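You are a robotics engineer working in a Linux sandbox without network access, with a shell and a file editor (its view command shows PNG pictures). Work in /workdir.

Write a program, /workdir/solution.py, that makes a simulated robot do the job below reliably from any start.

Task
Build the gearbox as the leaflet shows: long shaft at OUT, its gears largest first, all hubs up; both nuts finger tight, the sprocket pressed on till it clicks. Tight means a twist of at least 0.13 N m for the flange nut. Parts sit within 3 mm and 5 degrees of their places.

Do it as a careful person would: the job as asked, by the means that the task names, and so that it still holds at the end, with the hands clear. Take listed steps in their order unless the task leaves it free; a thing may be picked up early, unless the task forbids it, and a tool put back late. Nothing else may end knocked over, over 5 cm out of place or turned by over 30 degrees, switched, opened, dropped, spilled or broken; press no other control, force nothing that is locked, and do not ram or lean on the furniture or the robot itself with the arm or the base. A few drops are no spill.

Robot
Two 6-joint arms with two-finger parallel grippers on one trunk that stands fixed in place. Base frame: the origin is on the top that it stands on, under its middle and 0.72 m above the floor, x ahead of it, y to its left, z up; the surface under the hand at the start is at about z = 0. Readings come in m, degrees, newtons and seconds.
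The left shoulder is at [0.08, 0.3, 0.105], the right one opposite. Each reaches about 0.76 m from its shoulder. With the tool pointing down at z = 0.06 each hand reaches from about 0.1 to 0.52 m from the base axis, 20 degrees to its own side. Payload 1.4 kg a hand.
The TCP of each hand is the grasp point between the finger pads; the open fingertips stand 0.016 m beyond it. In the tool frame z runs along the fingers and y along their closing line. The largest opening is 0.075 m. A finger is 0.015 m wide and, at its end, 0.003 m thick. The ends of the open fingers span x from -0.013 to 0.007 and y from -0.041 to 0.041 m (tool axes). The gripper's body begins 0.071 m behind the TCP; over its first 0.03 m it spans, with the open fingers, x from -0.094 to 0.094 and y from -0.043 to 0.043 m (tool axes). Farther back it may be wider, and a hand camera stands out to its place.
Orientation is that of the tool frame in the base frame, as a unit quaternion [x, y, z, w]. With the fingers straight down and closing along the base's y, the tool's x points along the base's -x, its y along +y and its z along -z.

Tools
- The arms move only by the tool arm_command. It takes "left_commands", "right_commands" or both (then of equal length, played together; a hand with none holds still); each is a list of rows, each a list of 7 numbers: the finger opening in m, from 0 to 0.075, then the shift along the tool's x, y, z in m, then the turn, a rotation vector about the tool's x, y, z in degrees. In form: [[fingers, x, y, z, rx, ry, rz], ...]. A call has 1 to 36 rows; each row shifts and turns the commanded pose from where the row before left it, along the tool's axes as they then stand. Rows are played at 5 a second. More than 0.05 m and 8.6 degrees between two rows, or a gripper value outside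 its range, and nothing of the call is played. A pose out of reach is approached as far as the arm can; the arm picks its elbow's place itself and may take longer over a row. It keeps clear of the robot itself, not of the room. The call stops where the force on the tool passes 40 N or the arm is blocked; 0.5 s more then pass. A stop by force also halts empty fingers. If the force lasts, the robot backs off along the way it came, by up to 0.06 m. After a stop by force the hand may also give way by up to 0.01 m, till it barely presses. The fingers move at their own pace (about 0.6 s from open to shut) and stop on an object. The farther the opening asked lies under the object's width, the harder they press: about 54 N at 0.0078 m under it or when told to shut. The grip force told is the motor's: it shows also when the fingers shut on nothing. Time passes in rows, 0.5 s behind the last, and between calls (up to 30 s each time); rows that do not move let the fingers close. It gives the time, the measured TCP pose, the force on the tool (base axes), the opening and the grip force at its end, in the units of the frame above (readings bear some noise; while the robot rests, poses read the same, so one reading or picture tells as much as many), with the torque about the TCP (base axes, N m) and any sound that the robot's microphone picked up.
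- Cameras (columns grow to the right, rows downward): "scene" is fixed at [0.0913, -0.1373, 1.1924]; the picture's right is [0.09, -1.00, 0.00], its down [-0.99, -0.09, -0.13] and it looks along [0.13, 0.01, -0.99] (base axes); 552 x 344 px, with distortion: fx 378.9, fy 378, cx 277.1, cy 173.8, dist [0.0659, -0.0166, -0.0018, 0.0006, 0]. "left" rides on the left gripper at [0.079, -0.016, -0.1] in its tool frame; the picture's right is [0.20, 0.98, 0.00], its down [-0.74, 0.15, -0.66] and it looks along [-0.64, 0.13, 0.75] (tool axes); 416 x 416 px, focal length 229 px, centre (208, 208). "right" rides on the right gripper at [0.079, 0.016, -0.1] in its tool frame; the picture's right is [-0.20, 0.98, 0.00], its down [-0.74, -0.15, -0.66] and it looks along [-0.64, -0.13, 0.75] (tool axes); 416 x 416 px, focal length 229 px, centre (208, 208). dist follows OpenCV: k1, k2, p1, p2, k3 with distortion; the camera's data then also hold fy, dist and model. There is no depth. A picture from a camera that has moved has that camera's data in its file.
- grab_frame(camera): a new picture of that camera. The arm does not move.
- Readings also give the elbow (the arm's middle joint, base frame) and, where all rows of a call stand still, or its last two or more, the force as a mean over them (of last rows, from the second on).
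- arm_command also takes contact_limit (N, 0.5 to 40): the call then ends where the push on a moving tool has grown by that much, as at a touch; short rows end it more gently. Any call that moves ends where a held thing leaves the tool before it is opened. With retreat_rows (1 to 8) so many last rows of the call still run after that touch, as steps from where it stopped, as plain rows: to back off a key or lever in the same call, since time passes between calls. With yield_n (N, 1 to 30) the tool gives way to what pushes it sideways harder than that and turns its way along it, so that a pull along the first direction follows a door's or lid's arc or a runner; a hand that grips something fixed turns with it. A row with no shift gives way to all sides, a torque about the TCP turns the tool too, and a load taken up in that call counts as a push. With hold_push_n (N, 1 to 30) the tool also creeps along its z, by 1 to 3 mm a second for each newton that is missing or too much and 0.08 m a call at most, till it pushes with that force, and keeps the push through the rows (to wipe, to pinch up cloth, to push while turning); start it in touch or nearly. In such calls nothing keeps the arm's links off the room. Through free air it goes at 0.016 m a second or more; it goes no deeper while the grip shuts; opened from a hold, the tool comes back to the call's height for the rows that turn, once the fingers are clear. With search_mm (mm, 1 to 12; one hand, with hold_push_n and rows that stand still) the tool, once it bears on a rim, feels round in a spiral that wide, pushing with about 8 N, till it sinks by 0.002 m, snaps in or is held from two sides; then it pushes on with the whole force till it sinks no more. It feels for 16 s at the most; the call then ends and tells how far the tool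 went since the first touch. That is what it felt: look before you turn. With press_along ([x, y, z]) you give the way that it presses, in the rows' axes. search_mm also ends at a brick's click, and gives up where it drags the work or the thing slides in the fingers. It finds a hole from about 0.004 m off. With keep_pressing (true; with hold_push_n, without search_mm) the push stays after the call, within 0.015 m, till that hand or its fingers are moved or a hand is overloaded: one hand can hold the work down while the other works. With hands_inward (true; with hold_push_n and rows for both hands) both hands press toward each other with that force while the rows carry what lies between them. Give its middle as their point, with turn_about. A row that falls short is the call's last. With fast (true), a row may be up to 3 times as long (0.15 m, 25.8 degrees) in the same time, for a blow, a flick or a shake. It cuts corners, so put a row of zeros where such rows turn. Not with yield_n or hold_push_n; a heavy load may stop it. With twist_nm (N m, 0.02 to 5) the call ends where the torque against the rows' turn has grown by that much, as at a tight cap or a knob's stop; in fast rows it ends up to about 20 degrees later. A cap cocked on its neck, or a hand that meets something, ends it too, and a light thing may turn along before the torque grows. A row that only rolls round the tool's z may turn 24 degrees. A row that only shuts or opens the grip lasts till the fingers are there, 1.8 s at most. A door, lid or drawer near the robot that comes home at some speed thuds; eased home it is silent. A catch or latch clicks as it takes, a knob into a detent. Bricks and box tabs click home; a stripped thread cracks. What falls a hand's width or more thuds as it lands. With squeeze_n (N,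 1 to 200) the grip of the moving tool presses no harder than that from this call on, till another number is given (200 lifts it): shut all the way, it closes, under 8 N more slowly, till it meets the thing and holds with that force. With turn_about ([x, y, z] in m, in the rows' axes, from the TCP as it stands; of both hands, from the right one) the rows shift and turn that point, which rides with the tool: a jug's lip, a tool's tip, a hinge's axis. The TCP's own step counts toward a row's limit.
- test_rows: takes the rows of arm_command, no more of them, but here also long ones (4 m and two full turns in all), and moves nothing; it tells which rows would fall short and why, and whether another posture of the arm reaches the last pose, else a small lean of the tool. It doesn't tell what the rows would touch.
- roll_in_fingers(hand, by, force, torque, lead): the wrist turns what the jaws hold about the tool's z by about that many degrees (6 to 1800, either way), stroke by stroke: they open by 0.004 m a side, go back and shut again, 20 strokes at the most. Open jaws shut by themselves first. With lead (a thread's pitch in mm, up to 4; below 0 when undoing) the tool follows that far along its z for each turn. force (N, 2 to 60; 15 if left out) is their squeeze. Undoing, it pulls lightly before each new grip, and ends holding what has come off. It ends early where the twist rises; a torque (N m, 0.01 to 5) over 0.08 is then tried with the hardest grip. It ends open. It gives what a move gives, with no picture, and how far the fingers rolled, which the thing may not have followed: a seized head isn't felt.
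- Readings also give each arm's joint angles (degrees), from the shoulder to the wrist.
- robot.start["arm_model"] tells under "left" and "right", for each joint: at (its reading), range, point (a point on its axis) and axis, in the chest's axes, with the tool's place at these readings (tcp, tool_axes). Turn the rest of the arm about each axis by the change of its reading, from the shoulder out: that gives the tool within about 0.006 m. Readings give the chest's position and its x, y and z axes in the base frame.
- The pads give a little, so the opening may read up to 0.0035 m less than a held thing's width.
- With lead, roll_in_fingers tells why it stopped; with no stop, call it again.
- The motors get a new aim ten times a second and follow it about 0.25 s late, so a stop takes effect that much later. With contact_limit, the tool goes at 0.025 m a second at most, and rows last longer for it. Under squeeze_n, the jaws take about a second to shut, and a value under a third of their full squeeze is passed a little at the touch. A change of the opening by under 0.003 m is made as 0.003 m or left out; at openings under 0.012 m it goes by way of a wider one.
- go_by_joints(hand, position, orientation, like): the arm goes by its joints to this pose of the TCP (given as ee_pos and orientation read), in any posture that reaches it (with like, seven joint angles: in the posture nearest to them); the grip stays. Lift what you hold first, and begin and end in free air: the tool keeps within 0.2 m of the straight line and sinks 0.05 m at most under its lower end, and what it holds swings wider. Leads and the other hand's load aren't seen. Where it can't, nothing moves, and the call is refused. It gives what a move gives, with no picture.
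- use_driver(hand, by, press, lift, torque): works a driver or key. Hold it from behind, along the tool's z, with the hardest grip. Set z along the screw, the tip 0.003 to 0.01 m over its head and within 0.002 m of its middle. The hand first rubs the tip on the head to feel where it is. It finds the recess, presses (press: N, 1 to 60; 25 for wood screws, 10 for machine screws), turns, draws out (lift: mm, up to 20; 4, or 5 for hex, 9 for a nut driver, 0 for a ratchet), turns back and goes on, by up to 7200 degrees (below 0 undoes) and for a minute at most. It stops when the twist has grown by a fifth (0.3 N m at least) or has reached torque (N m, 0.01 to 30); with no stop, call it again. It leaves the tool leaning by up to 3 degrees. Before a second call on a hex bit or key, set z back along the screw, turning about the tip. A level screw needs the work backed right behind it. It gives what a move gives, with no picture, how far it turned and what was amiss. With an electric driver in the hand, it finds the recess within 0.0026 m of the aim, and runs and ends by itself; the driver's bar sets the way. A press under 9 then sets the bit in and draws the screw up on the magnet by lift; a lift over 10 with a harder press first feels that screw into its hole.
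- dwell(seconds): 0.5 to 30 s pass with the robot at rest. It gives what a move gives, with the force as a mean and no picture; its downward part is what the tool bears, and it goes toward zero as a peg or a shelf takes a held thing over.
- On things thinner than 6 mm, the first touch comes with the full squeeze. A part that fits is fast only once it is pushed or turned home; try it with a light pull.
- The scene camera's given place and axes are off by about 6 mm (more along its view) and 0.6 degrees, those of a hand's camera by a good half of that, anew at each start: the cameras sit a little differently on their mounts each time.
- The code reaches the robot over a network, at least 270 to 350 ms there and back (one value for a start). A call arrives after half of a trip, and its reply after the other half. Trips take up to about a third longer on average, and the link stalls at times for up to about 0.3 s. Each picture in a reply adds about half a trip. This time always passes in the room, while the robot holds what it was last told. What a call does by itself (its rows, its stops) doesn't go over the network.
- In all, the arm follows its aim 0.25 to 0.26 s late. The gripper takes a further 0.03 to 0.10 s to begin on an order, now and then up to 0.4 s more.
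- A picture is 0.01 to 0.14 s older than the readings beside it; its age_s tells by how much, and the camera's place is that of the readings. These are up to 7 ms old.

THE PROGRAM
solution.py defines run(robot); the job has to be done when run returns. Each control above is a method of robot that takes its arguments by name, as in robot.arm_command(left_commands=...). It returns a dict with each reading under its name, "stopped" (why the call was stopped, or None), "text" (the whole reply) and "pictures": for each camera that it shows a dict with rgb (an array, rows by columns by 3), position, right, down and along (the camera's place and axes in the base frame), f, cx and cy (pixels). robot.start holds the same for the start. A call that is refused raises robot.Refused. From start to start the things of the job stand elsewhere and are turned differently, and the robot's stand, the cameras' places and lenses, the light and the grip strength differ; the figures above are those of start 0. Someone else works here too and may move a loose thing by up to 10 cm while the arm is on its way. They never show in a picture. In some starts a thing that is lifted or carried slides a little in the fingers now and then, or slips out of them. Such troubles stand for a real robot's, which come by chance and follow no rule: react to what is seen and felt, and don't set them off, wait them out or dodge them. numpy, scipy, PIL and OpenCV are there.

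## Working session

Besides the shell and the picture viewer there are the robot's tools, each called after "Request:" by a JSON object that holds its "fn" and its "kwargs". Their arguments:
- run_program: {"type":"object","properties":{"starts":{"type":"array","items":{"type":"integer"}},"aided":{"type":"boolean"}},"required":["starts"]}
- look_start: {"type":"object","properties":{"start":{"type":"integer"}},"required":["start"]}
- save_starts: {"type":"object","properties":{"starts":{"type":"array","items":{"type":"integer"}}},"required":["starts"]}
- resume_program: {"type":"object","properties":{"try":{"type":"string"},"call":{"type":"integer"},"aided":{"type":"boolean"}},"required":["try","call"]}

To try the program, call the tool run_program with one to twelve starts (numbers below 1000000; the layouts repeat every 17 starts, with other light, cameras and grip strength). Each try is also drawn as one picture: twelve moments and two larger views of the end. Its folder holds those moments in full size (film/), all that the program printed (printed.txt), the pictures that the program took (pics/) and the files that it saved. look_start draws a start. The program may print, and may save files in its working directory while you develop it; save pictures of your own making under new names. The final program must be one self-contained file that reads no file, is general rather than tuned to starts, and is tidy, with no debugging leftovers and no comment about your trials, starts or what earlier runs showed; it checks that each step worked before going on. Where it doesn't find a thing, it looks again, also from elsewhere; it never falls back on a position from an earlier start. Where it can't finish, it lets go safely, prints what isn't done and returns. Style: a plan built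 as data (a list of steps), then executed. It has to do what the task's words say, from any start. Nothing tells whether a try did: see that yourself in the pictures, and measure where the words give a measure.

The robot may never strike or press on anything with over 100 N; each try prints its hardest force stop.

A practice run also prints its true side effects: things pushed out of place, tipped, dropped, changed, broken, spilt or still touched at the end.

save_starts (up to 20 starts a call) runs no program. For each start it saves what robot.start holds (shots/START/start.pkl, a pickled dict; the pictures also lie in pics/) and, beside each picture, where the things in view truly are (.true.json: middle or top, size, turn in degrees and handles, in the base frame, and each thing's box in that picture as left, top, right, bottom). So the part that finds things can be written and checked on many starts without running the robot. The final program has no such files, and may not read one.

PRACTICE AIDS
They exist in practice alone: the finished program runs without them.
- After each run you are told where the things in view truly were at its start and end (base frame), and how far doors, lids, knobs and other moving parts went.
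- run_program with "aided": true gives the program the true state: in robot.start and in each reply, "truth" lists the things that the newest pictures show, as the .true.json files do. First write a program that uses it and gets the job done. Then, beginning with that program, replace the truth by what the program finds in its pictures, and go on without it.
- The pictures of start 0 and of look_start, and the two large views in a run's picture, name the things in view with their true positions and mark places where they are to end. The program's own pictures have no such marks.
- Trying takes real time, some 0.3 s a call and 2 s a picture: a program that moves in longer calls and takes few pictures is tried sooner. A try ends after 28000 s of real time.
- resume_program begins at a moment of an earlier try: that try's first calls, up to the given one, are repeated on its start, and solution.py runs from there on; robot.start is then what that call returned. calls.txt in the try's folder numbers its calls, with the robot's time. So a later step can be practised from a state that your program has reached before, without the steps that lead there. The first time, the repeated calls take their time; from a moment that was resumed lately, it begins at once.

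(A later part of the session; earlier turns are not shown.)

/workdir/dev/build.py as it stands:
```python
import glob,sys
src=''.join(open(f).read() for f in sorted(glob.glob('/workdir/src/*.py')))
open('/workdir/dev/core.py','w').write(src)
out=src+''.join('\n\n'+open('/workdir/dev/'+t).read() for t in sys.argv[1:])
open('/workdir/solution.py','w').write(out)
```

```bash
cd /workdir && cat dev/x14.py && cat dev/x16.py && cat dev/trace.py && cat dev/sum.py && python dev/build.py common.py trace.py x14.py
```

```text
# ---- injected drops during the real plan
RNG = None; DONE = set(); STOP_AFTER = 16
_take = Builder.take
def modes(job):
    global RNG, MODES
    if RNG is None:
        RNG = np.random.default_rng(int(job.robot.start['left_ee_pos'][0] * 1e5))
        MODES = {k: 'in' for k in RNG.choice([0, 1, 4, 5, 6, 7, 8, 9, 10, 11, 13, 14, 15], 6, replace=False)}
        MODES[2] = RNG.choice(['plain', 'plain', 'in']); MODES[3] = RNG.choice(['plain', 'plain', 'in'])
    return MODES
def take2(job, part, berth):
    _take(job, part, berth); k = len(job.fitted); mode = modes(job).get(k); arm = job.arm; rng = RNG
    if not mode or k in DONE: return
    DONE.add(k); spot = part.position * [1, 1, 0]; goal = None
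    if mode == 'plain': goal = arm.lifted(arm.pose, arm.pose[2, 3] + .07); goal = twisted(goal, np.r_[rng.normal(0, 4, 2) * DEG, 0, rng.normal(0, .006, 2), 0])
    elif mode == 'in':
        spot = job.place(rng.uniform(-70, 70), 0) + rng.uniform(-.06, .02) * level(job.ahead); goal = arm.lifted(frame(tool_axes(job.ahead, .2), spot), .17 + .04 * ('shaft' in part.kind))
    else:
        want = job.grasp.tilt - (rng.uniform(85, 95) if mode == 'edge' else rng.uniform(115, 130)) * DEG
        for s, h, dy in itertools.product([spot] + job.free_spots(part, [arm]), (.035, .05, .07, .09, .11), (90, -90, 70, -70)):
            p = frame(tool_axes(heading(s - arm.foot) + dy * DEG, want), s + h * Z)
            if arm.slack(p) > 3 * DEG and job.clearance(arm, p, job.hull(arm), job.solids(part)) > .006 and job.column(arm, p, .19): goal, spot = p, s; break
    if goal is None: goal = arm.lifted(arm.pose, .1)
    if mode == 'plain': arm.follow(job.column(arm, arm.pose, goal[2, 3])[1:] + [goal])
    else: job.travel(arm, goal)
    arm.set_opening(OPEN); arm.play(arm.still(4)); arm.follow([arm.lifted(arm.pose, max(arm.pose[2, 3], .17))]); arm.set_opening(0); job.robot.grab_frame(camera='scene')
    log('DROP', part.kind, mode, mm(spot), tr(job, part))
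    raise Trouble('injected drop')
Builder.take = take2
# ---- drop tests: flipped parts on the bench
def inject(job, part, rng, pitch):
    for tilt, arm in itertools.product(np.array([45, -36, 40, -30, 30, -24, 15]) * DEG, job.arms):
        g = job.best_grasp(arm, part, job.berth_of(part), tilt)
        if not g or g.cost > 5: continue
        want = tilt - np.sign(tilt) * pitch; goal = None
        hull = hull_balls(arm.side, OPEN); sol = job.solids(part); spots = job.free_spots(part, [arm])[:8]
        for h, s, dy in itertools.product((.06, .08, .1, .12, .14, .16, .19), spots, (0, 90, -90, 70, -70, 45, -45, 20, -20)):
            p = frame(tool_axes(heading(s - arm.foot) + dy * DEG, want), s + h * Z)
            if arm.slack(p) > 3 * DEG and job.clearance(arm, p, hull, sol) > .012 and job.column(arm, p, .22): goal = p; break
        if goal is None: continue
        job.pick(part, g); job.travel(arm, goal); arm.set_opening(OPEN); arm.play(arm.still(4)); arm.set_opening(0); job.robot.grab_frame(camera='scene')
        log('DROP', part.kind, round(pitch / DEG), mm(goal[:3, 3]), tr(job, part)); return True
    log('NODROP', part.kind)
def run(robot):
    robot = Tap(robot); job = Job(robot); rng = np.random.default_rng(int(robot.start['left_ee_pos'][0] * 1e5))
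    try:
        job.survey()
        parts = [p for p in job.parts if p.known and 'shaft' not in p.kind]; rng.shuffle(parts); count = 0
        for part in parts:
            if count >= 7: break
            save(job, str(count)); log('==', part.kind, job.arm.reply['t'], 'call', robot.n)
            try:
                if not inject(job, part, rng, (90 if part.kind == 'bearing' else rng.uniform(115, 150)) * DEG): continue
            except Trouble as e: log('PRINT inject', e)
            count += 1; n0 = robot.n; ok = False
            for attempt in range(5):
                try:
                    [job.draw_back(a) for a in job.arms]
                    for arm in job.arms: job.set_aside(arm)
                    job.recover(part, PLAN[0]); ok = True; break
                except Trouble as e: log('PRINT', e)
                except Lost as e: log('PRINT', e); break
            [job.draw_back(a) for a in job.arms]; robot.grab_frame(camera='scene')
            log('RESULT', part.kind, ok, 'calls', robot.n - n0, mm(part.position), tr(job, part))
    finally: pickle.dump(SHOTS, open('shots.pkl', 'wb'))
# ---------------- dev trace
_log = open('log.txt', 'a', buffering=1)
def log(*a): print(*a, file=_log)
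def rel(room, th): return tw(twist_between(np.eye(4), inverse(room.housing.pose) @ th.pose))
def tr(room, th):
    c = [t for t in room.robot.truth or [] if kind_of(t['name']) == th.kind]
    t = min(c, key=lambda t: length(np.array(t['centre']) - th.position), default=None)
    return t and f"true {mm(t['centre'][:2])} z{mm(t['foot_top_z'])} tilt {t['tilt']} yaw {t['yaw']}" or ''
def traced(cls, name, show):
    fn = getattr(cls, name)
    def wrap_(s, *a, **k):
        try: r = fn(s, *a, **k)
        except Trouble as e:
            if not getattr(e, 'logged', 0): log('   !!', s.robot.n, name, e); e.logged = 1
            raise
        log(f'  {s.robot.n} {name}', show(s, r, *a)); return r
    setattr(cls, name, wrap_)
def sounds(arm): return {k[:40]: str(v)[:90] for k, v in arm.reply.items() if k not in ('t', 'stopped', 'text', 'pictures', 'truth', 'stops so far', 'arm_model') and k.split('_')[0] not in SIDES and 'chest' not in k and 'joints allow' not in k} or ''
traced(Room, 'look', lambda s, r, arm, *th: f"{arm.side[0]}{len(SHOTS)} {r} " + (f"{th[0].kind} {rel(s, th[0])} at {mm(th[0].position)} {tr(s, th[0])}" if th else ''))
traced(Handler, 'close_on', lambda s, r, arm, th: f"{arm.side} {th.kind} w {mm(arm.width)} tilt {np.arccos(min(1, -arm.pose[2, 2])) / DEG:.0f} yaw {yaw_of(arm.pose) / DEG:.0f} at {mm(th.position)}")
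traced(Handler, "put_down", lambda s, r, arm, place, pitch=0, *a: f"{mm(place[:3, 3])} yaw {heading(place[:3, 0]) / DEG:.0f} pitch {pitch / DEG:.0f} tilt {np.arccos(min(1, -arm.pose[2, 2])) / DEG:.0f}")
traced(Rescuer, "pick_fallen", lambda s, r, th: f"{r.side} {th.kind} w {mm(r.width)} lean {lean_of(th.pose) / DEG:.0f} alpha {tilt_against(th.local) / DEG:.0f} at {mm(th.shape.middle(th.pose))} {tr(s, th)}")
traced(Scout, "inspect", lambda s, r, th, p: f"{th.kind} at {mm(p)} -> {th.known} fallen {th.fallen} lean {lean_of(th.pose) / DEG:.0f} {mm(th.shape.middle(th.pose))} {tr(s, th)}")
traced(Builder, 'push', lambda s, r, poses, *a: f"aim {mm((poses[-1] @ s.arm.held.local)[2, 3])} got {rel(s, s.arm.held)} F {s.arm.force}")
traced(Builder, 'press', lambda s, r, p, *a: f"{mm(p - s.housing.position)}")
traced(Builder, 'lies_home', lambda s, r, *a: r)
traced(Builder, 'stroke', lambda s, r, nut, y, h: f"{r[0]} turned {r[1] / DEG:.0f} stop {r[2]} h {h:.1f} T {s.arm.reply[s.arm.side + '_torque']}")
traced(Scout, 'adopt', lambda s, r, arm, th, pose: f"{th.kind} {s.seen.get(th)} {mm(pose[:2, 3])}")
traced(Handler, 'slide_attitude', lambda s, r, arm, th, end: r and f"{mm(th.position)} -> {mm(end)} {(np.array(r) / [DEG, DEG, DEG, MM]).round()}")
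_push = Linkage.pushing
_play = Arm.play
def play2(s, rows, **o):
    r = _play(s, rows, **o)
    if rows and (sounds(s) or r and 'twist' not in r or s.held and s.held.kind == 'sprocket' and s.force[2] > 5): log('   ~~', s.robot.n, sounds(s), str(r)[:70], mm(s.pose[:3, 3]), s.force, s.held and tw(twist_between(np.eye(4), s.held.pose))[:2])
    return r
Arm.play = play2
_carry, _run, _init = Job.carry_out, run, Job.__init__
def carry2(s, step):
    save(s, str(len(s.fitted))); log('==', step, s.arm.reply['t'], 'call', s.robot.n); _carry(s, step)
Job.carry_out = carry2
_print = print
def print(*a, **k):
    if sys.exc_info()[0] and sys.exc_info()[0].__name__ not in ('Trouble', 'Lost'): import traceback; _print('   !! CRASH', traceback.format_exc(), file=_log)
    if 'file' not in k: _print('PRINT', *a, file=_log); a = [str(x)[:150] for x in a]
    _print(*a, **k)
def run(robot):
    try: _run(Tap(robot))
    finally: pickle.dump(SHOTS, open('shots.pkl', 'wb'))
"""sum.py RUN : one block a start"""
import sys,glob,re,os
for d in sorted(glob.glob('/workdir/runs/%s_*'%sys.argv[1]),key=lambda d:int(d.split('start')[1])):
    if not os.path.exists(d+'/log.txt'): print(d,'no log'); continue
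    L=open(d+'/log.txt').read().split('\n'); st=[l for l in L if l.startswith('==')]; n=int(d.split('start')[1])
    print('#',os.path.basename(d),'L%d'%(n%17),'steps',len(st),'survey',st and st[0].split()[-3],'last',st and ' '.join(st[-1].split()[-3:]))
    cur='';seen=0
    for l in L:
        if l.startswith('=='): cur=l[3:].split(' on the')[0][:18]
        if l.startswith('   !!') or l.startswith('   ~~') and ('heard' in l or 'None' not in l) or l.startswith('PRINT') and ('Not done' in l or 'built' in l):
            seen+=1
            if seen<=int((sys.argv+[9])[2]) or l.startswith('PRINT'): print('  ',cur,'|',re.sub(r'\s+',' ',l)[:150])
```

```bash
cd /workdir && cat src/h_rescue.py src/j_plan.py
```

```text
# -------------------------------------------------------------- fallen parts

LIGHT_PULL = 16 * MM


def holds_on(thing):
    """The tool's poses in a part's own frame, each with a cost and the part's width there.

    A hub is taken where it is in reach, else the body; a shaft is stood up most easily by its upper end.
    """
    shape = thing.shape
    (_, _, radius, foot, top), hub = shape.solids[0], shape.solids[-1]
    stations = [(max((foot + top) / 2, 3), 0)] + [(top - 30, -12 * DEG)] * shape.slender
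    for spin, tilt in itertools.product(ALL_ROUND, np.arange(-180, 180, 4) * DEG):
        if hub[2] < radius and -50 * DEG < tilt < 95 * DEG:
            yield abs(tilt), grasp_pose(thing.kind, 0 * Z, spin, tilt), GRIPS[thing.kind].width
        else:
            axes = tool_axes(spin, tilt)
            yield from ((abs(tilt) + cost, frame(axes, height * MM * Z - axes @ PINCH), 2 * radius * MM) for height, cost in stations)


def squeeze_cost(gap):
    return 60 * max(4 * MM - gap, 0) + 250 * max(-gap, 0) if gap > -4 * MM else np.inf


class Rescuer(Handler):
    """Picks up a part that lies any way up."""

    def fallen_grasp(self, thing):
        """The arm, hold and opening that point the fingers most nearly toward the part's foot; in a tight spot they may brush past."""
        solids = np.vstack([self.solids(thing), np.c_[carry(self.housing.pose, SEATS_AND_RIBS[:, :3] * [1, 1, 0])[:, :2], SEATS_AND_RIBS[:, 2:]]])
        options, best, least = [], None, np.inf
        for cost, hold, width in holds_on(thing):
            pose = thing.pose @ hold
            options += [(cost + abs(pose[2, 1]) + self.misgiving(arm, thing.position, yaw_of(pose)) / 6 + 0.05 * (arm is not self.arm),
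                         arm, pose, width) for arm in self.arms if pose[2, 2] < -0.55 and abs(pose[2, 1]) < 0.55]
        for cost, arm, pose, width in sorted(options, key=lambda option: option[0]):
            for spare, lift in itertools.product((WIDE_SPARE, CLOSE_FIT, 5 * MM), (0, 2.5 * MM)) if cost < least and arm.slack(pose) > 0 else ():
                opening = min(width + spare, OPEN)
                hull = hull_balls(arm.side, opening)
                rise = max(shortfall(pose, hull), lift)
                raised, price = shifted(pose, rise * Z), cost + 50 * rise + 20 * (WIDE_SPARE - spare)
                if rise < 3.5 * MM and price + squeeze_cost(self.clearance(arm, raised, hull, solids)) < least:
                    price += squeeze_cost(self.room_behind(arm, raised, hull, solids))
                    if price < least:
                        best, least = (arm, inverse(thing.pose) @ raised, opening), price
        return best

    def pick_fallen(self, thing):
        """Takes the part; gives the arm that holds it."""
        grasp = self.fallen_grasp(thing)
        if not grasp:
            self.misplace(thing)
            raise Trouble(f"found no way to take the fallen {thing.kind}")
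        arm, hold, opening = grasp
        axes, hull = (thing.pose @ hold)[:3, :3], hull_balls(arm.side, opening)

        def goal(distance=0.0):
            pose = frame(axes, carry(thing.pose @ hold, PINCH) - axes @ PINCH)
            return backed(shifted(pose, shortfall(pose, hull) * Z), distance)

        self.park(self.other(arm))
        self.failures.append((arm, thing.position, yaw_of(goal())))
        arm.opening = opening
        self.travel(arm, goal(WAY_OUT[-1]))
        self.confirm(arm, thing, hidden=True)
        arm.settle(goal(0.03), 1.5 * MM, 2)
        self.confirm(arm, thing, hidden=True)
        arm.settle(goal(), 1.2 * MM, 5)
        self.shut_on(arm, thing, lambda width: width > (2.5 * SHAFT_RADIUS * MM if thing.shape.teeth else EMPTY))
        seen, gripped = inverse(arm.pose) @ thing.pose, arm.pose
        if arm.play(arm.rows([shifted(gripped, LIGHT_PULL * Z)], 4 * MM) + arm.still(2)) or (arm.pose - gripped)[2, 3] < LIGHT_PULL / 2:
            arm.held = None
            self.misplace(thing)
            raise Trouble(f"what was taken for the {thing.kind} does not come up")
        self.failures.pop()
        axes = tool_axes(0, tilt_against(seen)).T
        thing.put(arm, frame(axes, thing.shape.middle(seen) * [1, 0, 1] - axes[:, 2] * thing.shape.tall / 2), sigmas_of(3, 3, 1.5, 1.5))
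        return arm


# ---------------------------------------------------------------------- plan

@dataclass(frozen=True)
class Step:
    """A part, the place of its foot in the housing (mm), how it is fitted, and how that is checked and finished."""
    kind: str
    y: float
    z: float
    fit: Callable
    finish: Callable

    def __str__(self):
        return self.kind + {0: "", 1: " on the IN side", -1: " on the OUT side"}[np.sign(self.y)]


GEAR_PAIRS = [("small red gear", "large red gear"), ("small yellow gear", "large yellow gear"),
              ("large blue gear", "small blue gear"), ("large green gear", "small green gear")]
PLAN = [
    Step("bearing", OUT, SEAT_FLOOR, Builder.fit_bearing, Builder.level_bearing),
    Step("bearing", IN, SEAT_FLOOR, Builder.fit_bearing, Builder.level_bearing),
    Step("short shaft", IN, SHAFT_FOOT, Builder.fit_shaft, Builder.check_shaft),
    Step("long shaft", OUT, SHAFT_FOOT, Builder.fit_shaft, Builder.check_shaft),
    *(Step(kind, y, GEAR_FOOT + tier * GEAR_TALL, Builder.fit_gear, Builder.mesh_gear)
      for tier, pair in enumerate(GEAR_PAIRS) for kind, y in zip(pair, (IN, OUT))),
    Step("bridge", 0, POST_TOP, Builder.fit_bridge, Builder.level_bridge),
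    Step("nut", POST_Y, NUT_FOOT, Builder.fit_nut, Builder.tighten_nut),
    Step("nut", -POST_Y, NUT_FOOT, Builder.fit_nut, Builder.tighten_nut),
    Step("sprocket", OUT, SPROCKET_FOOT, Builder.fit_sprocket, Builder.click_sprocket),
]


class Job(Builder):
    """Goes through the plan, and tries a step again where it fails."""

    ATTEMPTS = 14

    def __init__(self, robot):
        super().__init__(robot)
        self.fitted = []

    def choose(self, kind):
        """The part of a kind that is under way, has gone astray, or else is nearest."""
        def rank(part):
            astray = part.fallen or not part.known and part.position.any()
            return not part.parent, not astray, not part.known, length(part.position - self.arm.foot)

        return min((part for part in self.parts if part.kind == kind and part not in self.fitted), key=rank)

    def recover(self, part, step):
        """Finds a lost part and stands a fallen one up, unless it has fallen into its place."""
        searches = 0
        for _ in range(12):
            off = length((part.position - self.place(step.y, 0))[:2])
            if part.fallen and not part.leaning and off < (3.5 if part.known else 8) * MM:
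                part.put(self.housing, inverse(self.housing.pose) @ part.pose, sigmas_of(2, 10, 1, 4))
                part.fallen = False
            elif not part.known and searches < 3:
                self.search(part, part.position if part.position.any() else None)
                searches, part.dropped = (0, part.dropped) if part.known else (searches + 1, True)
            elif not part.known:
                raise Lost(f"found no {part.kind}")
            elif part.fallen:
                self.set_aside(self.pick_fallen(part))
            else:
                return
        raise Trouble(f"the {part.kind} does not stay upright")

    def draw_back(self, arm):
        """Lifts the hand clear, and notes a part that has left the fingers; one that is caught is let go."""
        def lift():
            stop = arm.play(arm.rows((self.column(arm, arm.eased(), 0.17) or [])[1:], 0.015))
            return not stop or "out of reach" in stop

        arm.play(arm.still(2))
        part = arm.held
        if part and arm.width > EMPTY and lift():
            return
        if part:
            part.put(None, part.pose, ON_TABLE)
            arm.held, part.known, part.dropped, part.fallen = None, False, True, True
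        arm.set_opening(max(arm.opening, min(arm.width + CLOSE_FIT, OPEN)))
        lift()

    def carry_out(self, step):
        for attempt in range(self.ATTEMPTS):
            try:
                for arm in self.arms if attempt else ():
                    self.draw_back(arm)
                    self.set_aside(arm)
                part = self.choose(step.kind)
                self.recover(part, step)
                if part.parent is not self.housing:
                    step.fit(self, part, step.y, step.z)
                step.finish(self, part, step.y, step.z)
                return self.fitted.append(part)
            except SETBACKS as trouble:
                print(f"{step}: {trouble}")
        raise Lost(f"gave up on the {step}")

    def clear_away(self):
        """Puts down what is still held and takes the hands away from the work."""
        for arm in self.rests:
            try:
                self.draw_back(arm)
                self.set_aside(arm)
                self.park(arm)
            except (*SETBACKS, self.robot.Refused) as trouble:
                print(trouble)


def run(robot):
    job = Job(robot)
    try:
        job.survey()
        for step in PLAN:
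            job.carry_out(step)
    except (*SETBACKS, Lost, robot.Refused) as trouble:
        print(trouble)
    job.clear_away()
    left = PLAN[len(job.fitted):]
    print("Not done: " + ", ".join(map(str, left)) if left else "The gearbox is built.")
```

Request:
{"fn": "run_program", "kwargs": {"starts": [19,22,24], "aided": true}}

```text
start 19: the program ran to its end; ended at 1316 s after 441 calls; force stops 0; side effects: none; picture: runs/037_start19/film.png
truly, at the start (base frame, m): ball bearing middle [0.653, 0.41, 0.006], turned 166.0 degrees; short input shaft middle [0.51, 0.388, 0.059], turned -90.0 degrees; ball bearing middle [0.393, 0.5, 0.006], turned -102.0 degrees; long output shaft middle [0.51, 0.332, 0.07], turned -90.0 degrees; small red-hubbed gear middle [0.302, 0.339, 0.01], turned 25.0 degrees; large red-hubbed gear middle [0.23, -0.228, 0.01], turned -56.0 degrees; small yellow-hubbed gear middle [0.295, 0.419, 0.01], turned -38.0 degrees; large yellow-hubbed gear middle [0.255, 0.039, 0.01], turned 88.0 degrees; large blue-hubbed gear middle [0.15, 0.364, 0.01], turned 85.0 degrees; small blue-hubbed gear middle [0.341, -0.287, 0.01], turned 119.0 degrees; large green-hubbed gear middle [0.401, 0.366, 0.01], turned 5.0 degrees; small green-hubbed gear middle [0.481, 0.002, 0.01], turned 148.0 degrees; bearing bridge middle [0.182, 0.148, 0.006], turned 164.0 degrees; flange nut middle [0.494, -0.127, 0.006], turned -40.0 degrees; flange nut middle [0.536, 0.272, 0.006], turned -172.0 degrees; drive sprocket middle [0.378, -0.154, 0.008], turned -127.0 degrees
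truly, at the end (base frame, m): ball bearing middle [0.395, 0.185, 0.022], turned 156.0 degrees; short input shaft middle [0.303, 0.514, 0.01], turned -50.0 degrees; ball bearing middle [0.395, 0.135, 0.022], turned -95.0 degrees; long output shaft middle [0.51, 0.332, 0.07], turned -90.0 degrees; small red-hubbed gear middle [0.302, 0.339, 0.01], turned 25.0 degrees; large red-hubbed gear middle [0.23, -0.228, 0.01], turned -56.0 degrees; small yellow-hubbed gear middle [0.295, 0.419, 0.01], turned -38.0 degrees; large yellow-hubbed gear middle [0.255, 0.039, 0.01], turned 88.0 degrees; large blue-hubbed gear middle [0.15, 0.364, 0.01], turned 85.0 degrees; small blue-hubbed gear middle [0.341, -0.287, 0.01], turned 119.0 degrees; large green-hubbed gear middle [0.401, 0.366, 0.01], turned 5.0 degrees; small green-hubbed gear middle [0.481, 0.002, 0.01], turned 148.0 degrees; bearing bridge middle [0.182, 0.148, 0.006], turned 164.0 degrees; flange nut middle [0.494, -0.127, 0.006], turned -40.0 degrees; flange nut middle [0.536, 0.272, 0.006], turned -172.0 degrees; drive sprocket middle [0.378, -0.154, 0.008], turned -127.0 degrees
short shaft on the IN side: injected drop
short shaft on the IN side: what was taken for the short shaft does not come up
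short shaft on the IN side: what was taken for the short shaft does not come up
short shaft on the IN side: what was taken for the short shaft does not come up
short shaft on the IN side: what was taken for the short shaft does not come up
short shaft on the IN side: what was taken for the short shaft does not come up
short shaft on the IN side: what was taken for the short shaft does not come up
short shaft on the IN side: what was taken for the short shaft does not come up
short shaft on the IN side: what was taken for the short shaft does not come up
short shaft on the IN side: what was taken for the short shaft does not come up
short shaft on the IN side: what was taken for the short shaft does not come up
short shaft on the IN side: what was taken for the short shaft does not come up
short shaft on the IN side: what was taken for the short shaft does not come up
short shaft on the IN side: what was taken for the short shaft does not come up
gave up on the short shaft on the IN side
Not done: short shaft on the IN side, long shaft on the OUT side, small red gear on the IN side, large red gear on the OUT side, small yellow gear on

start 22: the program ran to its end; ended at 5312 s after 1111 calls; force stops 0; side effects: none; picture: runs/037_start22/film.png
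truly, at the start (base frame, m): ball bearing middle [0.616, 0.422, 0.006], turned -32.0 degrees; short input shaft middle [0.51, 0.388, 0.059], turned -90.0 degrees; ball bearing middle [0.587, 0.546, 0.006], turned 58.0 degrees; long output shaft middle [0.51, 0.332, 0.07], turned -90.0 degrees; small red-hubbed gear middle [0.264, 0.363, 0.01], turned 123.0 degrees; large red-hubbed gear middle [0.203, -0.234, 0.01], turned -174.0 degrees; small yellow-hubbed gear middle [0.373, 0.446, 0.01], turned -33.0 degrees; large yellow-hubbed gear middle [0.148, -0.082, 0.01], turned 45.0 degrees; large blue-hubbed gear middle [0.242, 0.511, 0.01], turned 158.0 degrees; small blue-hubbed gear middle [0.41, -0.151, 0.01], turned -7.0 degrees; large green-hubbed gear middle [0.254, 0.23, 0.01], turned 64.0 degrees; small green-hubbed gear middle [0.505, -0.063, 0.01], turned -162.0 degrees; bearing bridge middle [0.337, 0.017, 0.006], turned 172.0 degrees; flange nut middle [0.2, 0.151, 0.006], turned -99.0 degrees; flange nut middle [0.426, -0.066, 0.006], turned -51.0 degrees; drive sprocket middle [0.465, -0.235, 0.008], turned -92.0 degrees
truly, at the end (base frame, m): ball bearing middle [0.395, 0.135, 0.022], turned -151.0 degrees; short input shaft middle [0.395, 0.185, 0.067], turned -34.0 degrees; ball bearing middle [0.395, 0.185, 0.022], turned 38.0 degrees; long output shaft middle [0.245, 0.114, 0.01], turned 50.0 degrees; small red-hubbed gear middle [0.264, 0.363, 0.01], turned 123.0 degrees; large red-hubbed gear middle [0.203, -0.234, 0.01], turned -174.0 degrees; small yellow-hubbed gear middle [0.373, 0.446, 0.01], turned -33.0 degrees; large blue-hubbed gear middle [0.242, 0.511, 0.01], turned 158.0 degrees; small blue-hubbed gear middle [0.41, -0.151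, 0.01], turned -7.0 degrees; large green-hubbed gear middle [0.254, 0.23, 0.01], turned 64.0 degrees; small green-hubbed gear middle [0.505, -0.063, 0.01], turned -162.0 degrees; bearing bridge middle [0.337, 0.016, 0.006], turned 172.0 degrees; flange nut middle [0.426, -0.066, 0.006], turned -51.0 degrees; drive sprocket middle [0.465, -0.235, 0.008], turned -92.0 degrees; clogged filter element middle [0.365, -0.805, 0.038], turned -90.0 degrees; clean filter element middle [0.28, -0.905, 0.038], turned -90.0 degrees
bearing on the OUT side: injected drop
bearing on the OUT side: what was taken for the bearing does not come up
bearing on the OUT side: the fingers did not close on the bearing as they should
bearing on the IN side: the left arm was stopped: stopped in row 4 (left hand): the held thing left the tool; the commanded pose is now the measured o
bearing on the IN side: the bearing is not where it was
short shaft on the IN side: injected drop
short shaft on the IN side: what was taken for the short shaft does not come up
short shaft on the IN side: what was taken for the short shaft does not come up
short shaft on the IN side: what was taken for the short shaft does not come up
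short shaft on the IN side: what was taken for the short shaft does not come up
short shaft on the IN side: what was taken for the short shaft does not come up
short shaft on the IN side: what was taken for the short shaft does not come up
long shaft on the OUT side: injected drop
long shaft on the OUT side: what was taken for the long shaft does not come up
long shaft on the OUT side: what was taken for the long shaft does not come up
long shaft on the OUT side: what was taken for the long shaft does not come up
long shaft on the OUT side: what was taken for the long shaft does not come up
long shaft on the OUT side: what was taken for the long shaft does not come up
long shaft on the OUT side: the fingers did not close on the long shaft as they should
long shaft on the OUT side: the long shaft is not where it was
long shaft on the OUT side: found no way to take the fallen long shaft
long shaft on the OUT side: the fingers did not close on the long shaft as they should
found no long shaft
Not done: long shaft on the OUT side, small red gear on the IN side, large red gear on the OUT side, small yellow gear on the IN side, large yellow ge

start 24: the program ran to its end; ended at 1035 s after 376 calls; force stops 9, the hardest at 51 N; side effects: none; picture: runs/037_start24/film.png
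truly, at the start (base frame, m): ball bearing middle [0.484, 0.18, 0.006], turned -108.0 degrees; short input shaft middle [0.51, -0.012, 0.059], turned -90.0 degrees; ball bearing middle [0.545, 0.081, 0.006], turned -72.0 degrees; long output shaft middle [0.51, -0.068, 0.07], turned -90.0 degrees; small red-hubbed gear middle [0.308, -0.086, 0.01], turned -6.0 degrees; large red-hubbed gear middle [0.144, -0.56, 0.01], turned -20.0 degrees; small yellow-hubbed gear middle [0.374, 0.067, 0.01], turned 153.0 degrees; large yellow-hubbed gear middle [0.194, -0.413, 0.01], turned 25.0 degrees; large blue-hubbed gear middle [0.148, -0.031, 0.01], turned -141.0 degrees; small blue-hubbed gear middle [0.34, -0.618, 0.01], turned -149.0 degrees; large green-hubbed gear middle [0.417, -0.066, 0.01], turned 162.0 degrees; small green-hubbed gear middle [0.496, -0.323, 0.01], turned -171.0 degrees; bearing bridge middle [0.165, -0.172, 0.006], turned -19.0 degrees; flange nut middle [0.156, -0.28, 0.006], turned -95.0 degrees; flange nut middle [0.289, -0.27, 0.006], turned 119.0 degrees; drive sprocket middle [0.498, -0.565, 0.008], turned 135.0 degrees
truly, at the end (base frame, m): ball bearing middle [0.358, -0.282, 0.017], turned 81.0 degrees; short input shaft middle [0.51, -0.012, 0.059], turned -90.0 degrees; ball bearing middle [0.395, -0.265, 0.022], turned -118.0 degrees; long output shaft middle [0.51, -0.068, 0.07], turned -90.0 degrees; small red-hubbed gear middle [0.308, -0.086, 0.01], turned -6.0 degrees; large red-hubbed gear middle [0.144, -0.56, 0.01], turned -20.0 degrees; small yellow-hubbed gear middle [0.374, 0.067, 0.01], turned 153.0 degrees; large yellow-hubbed gear middle [0.194, -0.413, 0.01], turned 25.0 degrees; large blue-hubbed gear middle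 [0.148, -0.031, 0.01], turned -141.0 degrees; small blue-hubbed gear middle [0.34, -0.618, 0.01], turned -149.0 degrees; large green-hubbed gear middle [0.417, -0.066, 0.01], turned 162.0 degrees; small green-hubbed gear middle [0.496, -0.323, 0.01], turned -171.0 degrees; bearing bridge middle [0.165, -0.172, 0.006], turned -19.0 degrees; flange nut middle [0.156, -0.28, 0.006], turned -95.0 degrees; flange nut middle [0.289, -0.27, 0.006], turned 119.0 degrees; drive sprocket middle [0.498, -0.565, 0.008], turned 135.0 degrees
bearing on the IN side: injected drop
bearing on the IN side: the fingers did not close on the bearing as they should
bearing on the IN side: the right arm was stopped: stopped in row 2 (right hand): the force on the tool passed its limit at 45 N (the readings are fro
bearing on the IN side: the fingers did not close on the bearing as they should
bearing on the IN side: the right arm was stopped: stopped in row 2 (right hand): the force on the tool passed its limit at 46 N (the readings are fro
bearing on the IN side: the right arm was stopped: stopped in row 3 (right hand): the force on the tool passed its limit at 42 N (the readings are fro
bearing on the IN side: what was taken for the bearing does not come up
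bearing on the IN side: the right arm was stopped: stopped in row 3 (right hand): the force on the tool passed its limit at 43 N (the readings are fro
bearing on the IN side: the fingers did not close on the bearing as they should
bearing on the IN side: the right arm was stopped: stopped in row 3 (right hand): the force on the tool passed its limit at 43 N (the readings are fro
bearing on the IN side: the right arm was stopped: stopped in row 2 (right hand): the force on the tool passed its limit at 51 N (the readings are fro
bearing on the IN side: what was taken for the bearing does not come up
bearing on the IN side: the right arm was stopped: stopped in row 2 (right hand): the force on the tool passed its limit at 46 N (the readings are fro
bearing on the IN side: the right arm was stopped: stopped in row 2 (right hand): the force on the tool passed its limit at 44 N (the readings are fro
gave up on the bearing on the IN side
Not done: bearing on the IN side, short shaft on the IN side, long shaft on the OUT side, small red gear on the IN side, large red gear on the OUT sid
```

```bash
cd /workdir && cat src/e_arm.py
```

```text
# ---------------------------------------------------------------------- arms

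OPEN, NEAREST = 0.075, 0.17
PINCH, FINGERTIP = np.array([[1, 0, 10], [2, 0, 15]]) * MM
GUARDED_HAND = np.array([[-61, 0, -70, 60], [84, -18, -118, 32], [-7, 0, -4, 40], [-28, 0, -173, 34], [-12, 20, -67, 46], [-12, -20, -67, 46]]) * MM
TIP_BEYOND, TIP_HALF = 5 * MM, 6 * MM


def finger_balls():
    """Points on the faces of the shut finger at +y, in mm, with no radius."""
    balls = []
    for z in np.arange(15, -72, -5.0):
        back, inner, outer = (np.interp(-z, -FINGER_Z, table) for table in (FINGER_BACK, FINGER_INNER, FINGER_OUTER))
        back = min(back, -2)
        balls += [(x, y, z, 0) for x in np.linspace(FINGER_FRONT, back, 2 + int((FINGER_FRONT - back) / 9)) for y in (inner, outer)]
        balls += [(FINGER_FRONT, y, z, 0) for y in np.arange(inner + 7, outer - 3, 7)]
    return np.array(balls)


def hull_balls(side, width):
    """Balls (x, y, z, radius) in the tool's frame that stand for fingers, body and camera."""
    finger = FINGER_BALLS + [0, width / MM / 2, 0, 0]
    half, sign = max(43, width / MM / 2 + 30) - 12, 1 if side == "left" else -1
    palm = [(x, y, -83, 12) for x in np.linspace(-82, 4, 8) for y in np.linspace(-half, half, 7)]
    body = [(-44, 0, z, 32) for z in (-110, -135, -160)]
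    camera = [(85, -17 * sign, -106, 24)] + [(x, -8 * sign, -125, 14) for x in (0, 20, 40, 60)]
    return np.vstack([finger, finger * [1, -1, 1, 1], palm, body, camera]) * MM


FINGER_BALLS = finger_balls()


class Arm(Hand):
    """Moves one arm through poses that are given in the true frame."""

    MOST_ROWS = 36

    def __init__(self, robot, belief, side):
        super().__init__(belief, robot.start, side)
        self.robot, self.reply = robot, robot.start
        self.opening, self.held, self.heard = OPEN, None, set()
        self.aim = self.told
        self.foot = self.linkage.base * [1, 1, 0]

    def note(self, reply):
        self.reply, self.width = reply, reply[self.side + "_width"]
        self.heard.update(sound for sound in ("snap", "click") if sound in str(reply.get("heard")))
        self.read(shifted(self.reading(reply), self.bias))

    @property
    def force(self):
        return np.array(self.reply[self.side + "_contact_force"])

    def slack(self, pose):
        return self.linkage.slack(self.linkage.solve(pose) - self.errors[0])

    def still(self, count=1):
        return [[self.opening, 0, 0, 0, 0, 0, 0]] * count

    def rows(self, poses, step):
        """The rows that take the aim through these poses."""
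        rows = []
        for pose in poses:
            goal = self.linkage.forward(self.joints_for(pose))[0]
            twist = twist_between(self.aim, goal)
            for following in between(self.aim, goal, int(max(length(twist[3:]) / step, length(twist[:3]) / (8.4 * DEG))) + 1):
                change = inverse(self.aim) @ following
                rows.append([self.opening, *change[:3, 3].tolist(), *(turn_vector(change[:3, :3]) / DEG).tolist()])
                self.aim = following
        return rows

    def play(self, rows, **options):
        """Plays the rows; tells why they were cut short, if they were."""
        for first in range(0, len(rows), self.MOST_ROWS):
            self.note(self.robot.arm_command(**{self.side + "_commands": rows[first:first + self.MOST_ROWS]}, **options))
            stop = self.reply["stopped"] or next((key for key in self.reply if "out of reach" in key), None)
            if stop:
                self.aim = self.told
                return stop
        return None

    def follow(self, poses, step=0.045, rest=1):
        stop = self.play(self.rows(poses, step) + self.still(rest))
        if stop:
            raise Trouble(f"the {self.side} arm was stopped: {stop}")

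    def miss(self, pose):
        """How far the tool is from a pose, with a degree counting as a millimetre."""
        twist = twist_between(self.pose, pose)
        return max(length(twist[3:]), length(twist[:3]) / DEG * MM)

    def learn_trail(self, gain):
        """Allows for the tool coming to rest off its aim."""
        self.aim = twisted(self.aim, gain * twist_between(self.aim, self.told))

    def settle(self, pose, within=1.0 * MM, tries=4):
        """Brings the tool to a pose in free air. The joints stick and slip, so corrections are damped."""
        for _ in range(tries):
            if self.miss(pose) < within:
                break
            gap = twist_between(self.pose, pose)
            self.follow([twisted(pose, -gap * MM / length(gap[3:]) * 2), pose] if length(gap[3:]) > 6 * MM else [pose], 0.015)
            self.learn_trail(0.6)

    def set_opening(self, opening, **options):
        self.opening = float(np.clip(opening, 0, OPEN))
        self.play(self.still(3), **options)

    def at_height(self, pose, height):
        """The pose moved to that height, or None. It is tilted outward and drawn in as the arm needs, and sheers off from the arm's foot."""
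        outward = level(heading(pose[:3, 3] - self.foot))
        sheer = max(min(height - pose[2, 3] - 0.02, 0.125 - (pose[:3, 3] - self.foot) @ outward), 0)
        for cost in range(12):
            for drawn in range(cost // 2 + 1):
                axes = turn(np.cross(outward, Z) * 5 * DEG * (cost - 2 * drawn)) @ pose[:3, :3]
                moved = frame(axes, pose[:3, 3] * [1, 1, 0] + height * Z + (sheer - 0.02 * drawn) * outward)
                if self.slack(moved) > 2.5 * DEG:
                    return moved
        return None

    def lifted(self, pose, height):
        moved = self.at_height(pose, height)
        if moved is None:
            raise Trouble(f"the {self.side} arm does not get high enough there")
        return moved

    def eased(self):
        """The present pose, with any joint that stands at its end taken back from it."""
        joints = np.clip(self.joints, self.linkage.limits[:, 0] + 4 * DEG, self.linkage.limits[:, 1] - 4 * DEG)
        return self.linkage.forward(joints + (self.errors * self.now).sum(0))[0] if self.slack(self.pose) < DEG else self.pose

    def drawn_in(self, pose, distance):
        outward = pose[:3, 3] * [1, 1, 0] - self.foot
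        return shifted(pose, -np.clip(length(outward) - NEAREST, 0, distance) * level(heading(outward)))

    def limbs(self, joints):
        """Points along the arm: the wrist's motor, the wrist, six on the forearm and eight on the upper arm."""
        _, spots, hinges = self.linkage.forward(joints)
        motor = spots[4] + 0.072 * hinges[4] - 0.025 * np.cross(hinges[4], hinges[3])
        return np.vstack([motor, spots[4], np.linspace(spots[3], spots[2], 6), np.linspace(spots[2], spots[1], 9)[1:]])

    def balls(self, pose, hull):
        """The hull at a pose, with the wrist and the forearm, in the base frame."""
        limbs = np.c_[self.limbs(self.linkage.solve(pose))[:8], [0.036] + [0.045] * 7]
        return np.vstack([np.c_[carry(pose, hull[:, :3]), hull[:, 3]], limbs])

    def guarded(self, pose):
        """Balls round the hand and the limbs, placed as the robot reads them; it keeps them clear of itself."""
        joints = self.linkage.solve(pose) - self.errors[0]
        hand = carry(self.linkage.forward(joints)[0], GUARDED_HAND[:, :3] * [1, np.sign(self.foot[1]), 1])
        return np.c_[np.vstack([hand, self.limbs(joints)]), np.r_[GUARDED_HAND[:, 3], [0.038] * 2, [0.061] * 6, [0.032] * 8]]

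    def poised(self, swing, reach, roll=0.0, tilt=0.0):
        """A pose above all that stands on the bench, or None."""
        return self.at_height(frame(tool_axes(swing + roll, tilt), self.foot + reach * level(swing)), 0.19)
```

```bash
cd /workdir && grep -nE "DROP|inspect|pick_fallen|put_down|PRINT|~~|CRASH|^==" runs/037_start19/log.txt | cut -c1-220 | head -30; cat dev/rp.py
```

```text
43:== bearing on the OUT side 166.0 call 56
54:== bearing on the IN side 205.7 call 79
59:  91 put_down [380. 460.   0.] yaw 30 pitch 0 tilt 45
71:== short shaft on the IN side 268.8 call 116
75:DROP short shaft plain [507.9 388.5   0. ] true [376. 589.] z[-5. 26.] tilt 93 yaw 145.0
76:PRINT short shaft on the IN side: injected drop
81:  145 inspect short shaft at [526.7 397.6 115.7] -> False fallen True lean 15 [515.4 389.8 166.2] true [376. 589.] z[-5. 26.] tilt 93 yaw 145.0
88:  154 inspect short shaft at [320.2 416.3  32.6] -> False fallen True lean 15 [515.4 389.8 166.2] true [376. 589.] z[-5. 26.] tilt 93 yaw 145.0
97:  168 inspect short shaft at [562.4 301.2  39.2] -> False fallen True lean 15 [515.4 389.8 166.2] true [376. 589.] z[-5. 26.] tilt 93 yaw 145.0
104:  178 inspect short shaft at [375.9 595.1  10.7] -> True fallen True lean 93 [374.8 593.5  10.2] true [376. 589.] z[-5. 26.] tilt 93 yaw 145.0
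107:   !! 187 pick_fallen what was taken for the short shaft does not come up
108:PRINT short shaft on the IN side: what was taken for the short shaft does not come up
112:  198 inspect short shaft at [404.6 638.9  12.9] -> True fallen True lean 93 [373.2 586.5  10.3] true [374. 582.] z[-9. 29.] tilt 93 yaw 145.0
115:   !! 207 pick_fallen what was taken for the short shaft does not come up
116:PRINT short shaft on the IN side: what was taken for the short shaft does not come up
121:  218 inspect short shaft at [404.6 629.6  13.1] -> True fallen True lean 93 [366.5 582.2  10.2] true [367. 578.] z[-9. 29.] tilt 93 yaw 145.0
124:   !! 226 pick_fallen what was taken for the short shaft does not come up
125:PRINT short shaft on the IN side: what was taken for the short shaft does not come up
129:  237 inspect short shaft at [397.3 625.3  13. ] -> True fallen True lean 93 [359.3 576.   10.2] true [361. 573.] z[-9. 30.] tilt 93 yaw 145.0
132:   !! 246 pick_fallen what was taken for the short shaft does not come up
133:PRINT short shaft on the IN side: what was taken for the short shaft does not come up
138:  258 inspect short shaft at [391.4 619.2  12.9] -> True fallen True lean 93 [354.3 573.6  10.2] true [355. 568.] z[-9. 29.] tilt 93 yaw 145.0
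141:   !! 270 pick_fallen what was taken for the short shaft does not come up
142:PRINT short shaft on the IN side: what was taken for the short shaft does not come up
146:  282 inspect short shaft at [385.7 614.5  13.1] -> True fallen True lean 93 [346.8 567.6  10.2] true [348. 563.] z[-9. 29.] tilt 93 yaw 144.0
149:   !! 290 pick_fallen what was taken for the short shaft does not come up
150:PRINT short shaft on the IN side: what was taken for the short shaft does not come up
154:  301 inspect short shaft at [379.  609.6  12.9] -> True fallen True lean 93 [344.7 559.1  10.3] true [346. 555.] z[-9. 29.] tilt 93 yaw 146.0
157:   !! 309 pick_fallen what was taken for the short shaft does not come up
158:PRINT short shaft on the IN side: what was taken for the short shaft does not come up
"""rp.py RUN a b : short replies"""
import sys,re,ast
for l in open(f'/workdir/runs/{sys.argv[1]}/replies.txt'):
    n=int(l.split()[0])
    if int(sys.argv[2])<=n<=int(sys.argv[3]):
        k=l.split()[1]; i=l.index('} {'); o=l[l.index('{'):i+1]; d=eval(l[i+2:].replace('array','list'))
        out=[f"{x.replace('left_','l').replace('right_','r')}={y}" for x,y in d.items() if any(w in x for w in ('ee_pos','contact_force','width','grasp_force','angles')) or x=='stopped' and y]
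        print(n,k[:4],o.replace('_commands',''),' '.join(out).replace('contact_force','F').replace('grasp_force','g').replace('joint angles','q').replace(', ',' ')[:190])
```

```bash
cd /workdir && python dev/rp.py 037_start19 182 190; python dev/rp.py 037_start19 204 208;  python dev/rp.py 037_start19 223 227; grep -n "does not come" runs/037_start2[24]/log.txt | grep '!!' | cut -c1-100
```

```text
182 arm_ {'left': 2} lee_pos=[0.3491 0.56 0.0435] lF=[-0.7 -0.1 0.4] lwidth=0.039 lg=0.1 lq=[-38.8 4.5 0.0 126.4 8.5 100.4 11.2]
183 grab {'camera': 'left'} 
184 arm_ {'left': 4} lee_pos=[0.3605 0.5732 0.0212] lF=[-0.9 -2.7 0.8] lwidth=0.039 lg=0.1 lq=[-39.3 10.6 0.0 125.1 3.6 100.1 10.7]
185 arm_ {'left': 2} lee_pos=[0.3606 0.5744 0.0213] lF=[-0.7 -1.7 1.0] lwidth=0.039 lg=0.1 lq=[-39.5 10.8 0.0 124.9 3.7 99.9 10.6]
186 arm_ {'left': 3} lee_pos=[0.3602 0.5749 0.0214] lF=[-1.3 -1.1 0.0] lwidth=0.0138 lg=59.4 lq=[-39.4 10.8 0.0 124.9 3.7 100.2 10.4]
187 arm_ {'left': 7} lee_pos=[0.3551 0.5717 0.0261] lF=[0.9 0.5 -2.6] lwidth=0.0138 lg=58.3 lq=[-39.6 10.0 0.0 123.6 7.7 100.0 10.1]
188 arm_ {'left': 2} lee_pos=[0.3551 0.5717 0.0261] lF=[0.3 0.3 -1.6] lwidth=0.0138 lg=58.9 lq=[-39.6 10.0 0.0 123.6 7.7 100.0 10.1]
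189 arm_ {'left': 3} lee_pos=[0.3573 0.5736 0.0288] lF=[0.1 -1.2 -0.6] lwidth=0.0218 lg=0.0 lq=[-39.6 10.0 0.0 123.1 7.7 100.0 10.1]
190 arm_ {'left': 10} lee_pos=[0.3583 0.5745 0.1684] lF=[-1.5 -1.4 -2.0] lwidth=0.0218 lg=0.1 lq=[-39.5 3.4 0.0 97.5 40.0 100.3 9.9]
204 arm_ {'left': 4} lee_pos=[0.3566 0.568 0.0223] lF=[-1.5 -1.9 0.5] lwidth=0.039 lg=0.1 lq=[-39.8 11.0 0.0 122.4 9.6 97.9 9.5]
205 arm_ {'left': 2} lee_pos=[0.357 0.568 0.0212] lF=[-2.1 -3.7 1.9] lwidth=0.039 lg=0.0 lq=[-39.8 11.2 0.0 122.4 9.4 97.7 9.2]
206 arm_ {'left': 3} lee_pos=[0.3568 0.5684 0.0214] lF=[-0.8 -1.3 -0.2] lwidth=0.0138 lg=58.8 lq=[-40.1 11.2 0.0 122.3 9.5 97.4 9.3]
207 arm_ {'left': 7} lee_pos=[0.3511 0.5642 0.0253] lF=[0.7 0.0 -3.0] lwidth=0.0138 lg=59.0 lq=[-40.2 10.7 0.0 120.8 13.9 97.1 9.3]
208 arm_ {'left': 2} lee_pos=[0.3511 0.5643 0.0254] lF=[0.4 0.1 -2.9] lwidth=0.0138 lg=58.4 lq=[-40.3 10.6 0.0 120.8 13.9 97.1 9.3]
223 grab {'camera': 'left'} 
224 arm_ {'left': 4} lee_pos=[0.3502 0.5644 0.0217] lF=[-1.4 -0.3 -0.7] lwidth=0.0385 lg=0.1 lq=[-39.9 9.6 0.0 124.1 9.2 98.2 9.4]
225 arm_ {'left': 3} lee_pos=[0.3515 0.5655 0.0215] lF=[-0.5 -1.8 0.4] lwidth=0.0138 lg=58.8 lq=[-40.0 10.0 0.0 123.8 9.3 98.2 9.5]
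226 arm_ {'left': 7} lee_pos=[0.3468 0.5613 0.0255] lF=[0.0 -0.9 -2.7] lwidth=0.0138 lg=59.1 lq=[-39.9 9.6 0.0 122.1 13.7 98.2 9.5]
227 arm_ {'left': 2} lee_pos=[0.3468 0.5613 0.0256] lF=[-0.4 0.1 -2.5] lwidth=0.0138 lg=58.9 lq=[-39.9 9.6 0.0 122.1 13.7 98.2 9.5]
runs/037_start22/log.txt:58:   !! 85 pick_fallen what was taken for the bearing does not come up
runs/037_start22/log.txt:136:   !! 263 pick_fallen what was taken for the short shaft does not come 
runs/037_start22/log.txt:145:   !! 284 pick_fallen what was taken for the short shaft does not come 
runs/037_start22/log.txt:153:   !! 306 pick_fallen what was taken for the short shaft does not come 
runs/037_start22/log.txt:161:   !! 326 pick_fallen what was taken for the short shaft does not come 
runs/037_start22/log.txt:169:   !! 349 pick_fallen what was taken for the short shaft does not come 
runs/037_start22/log.txt:177:   !! 368 pick_fallen what was taken for the short shaft does not come 
runs/037_start22/log.txt:245:   !! 477 pick_fallen what was taken for the long shaft does not come u
runs/037_start22/log.txt:257:   !! 498 pick_fallen what was taken for the long shaft does not come u
runs/037_start22/log.txt:285:   !! 526 pick_fallen what was taken for the long shaft does not come u
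runs/037_start22/log.txt:298:   !! 548 pick_fallen what was taken for the long shaft does not come u
runs/037_start22/log.txt:331:   !! 586 pick_fallen what was taken for the long shaft does not come u
runs/037_start24/log.txt:127:   !! 245 pick_fallen what was taken for the bearing does not come up
runs/037_start24/log.txt:167:   !! 333 pick_fallen what was taken for the bearing does not come up
```

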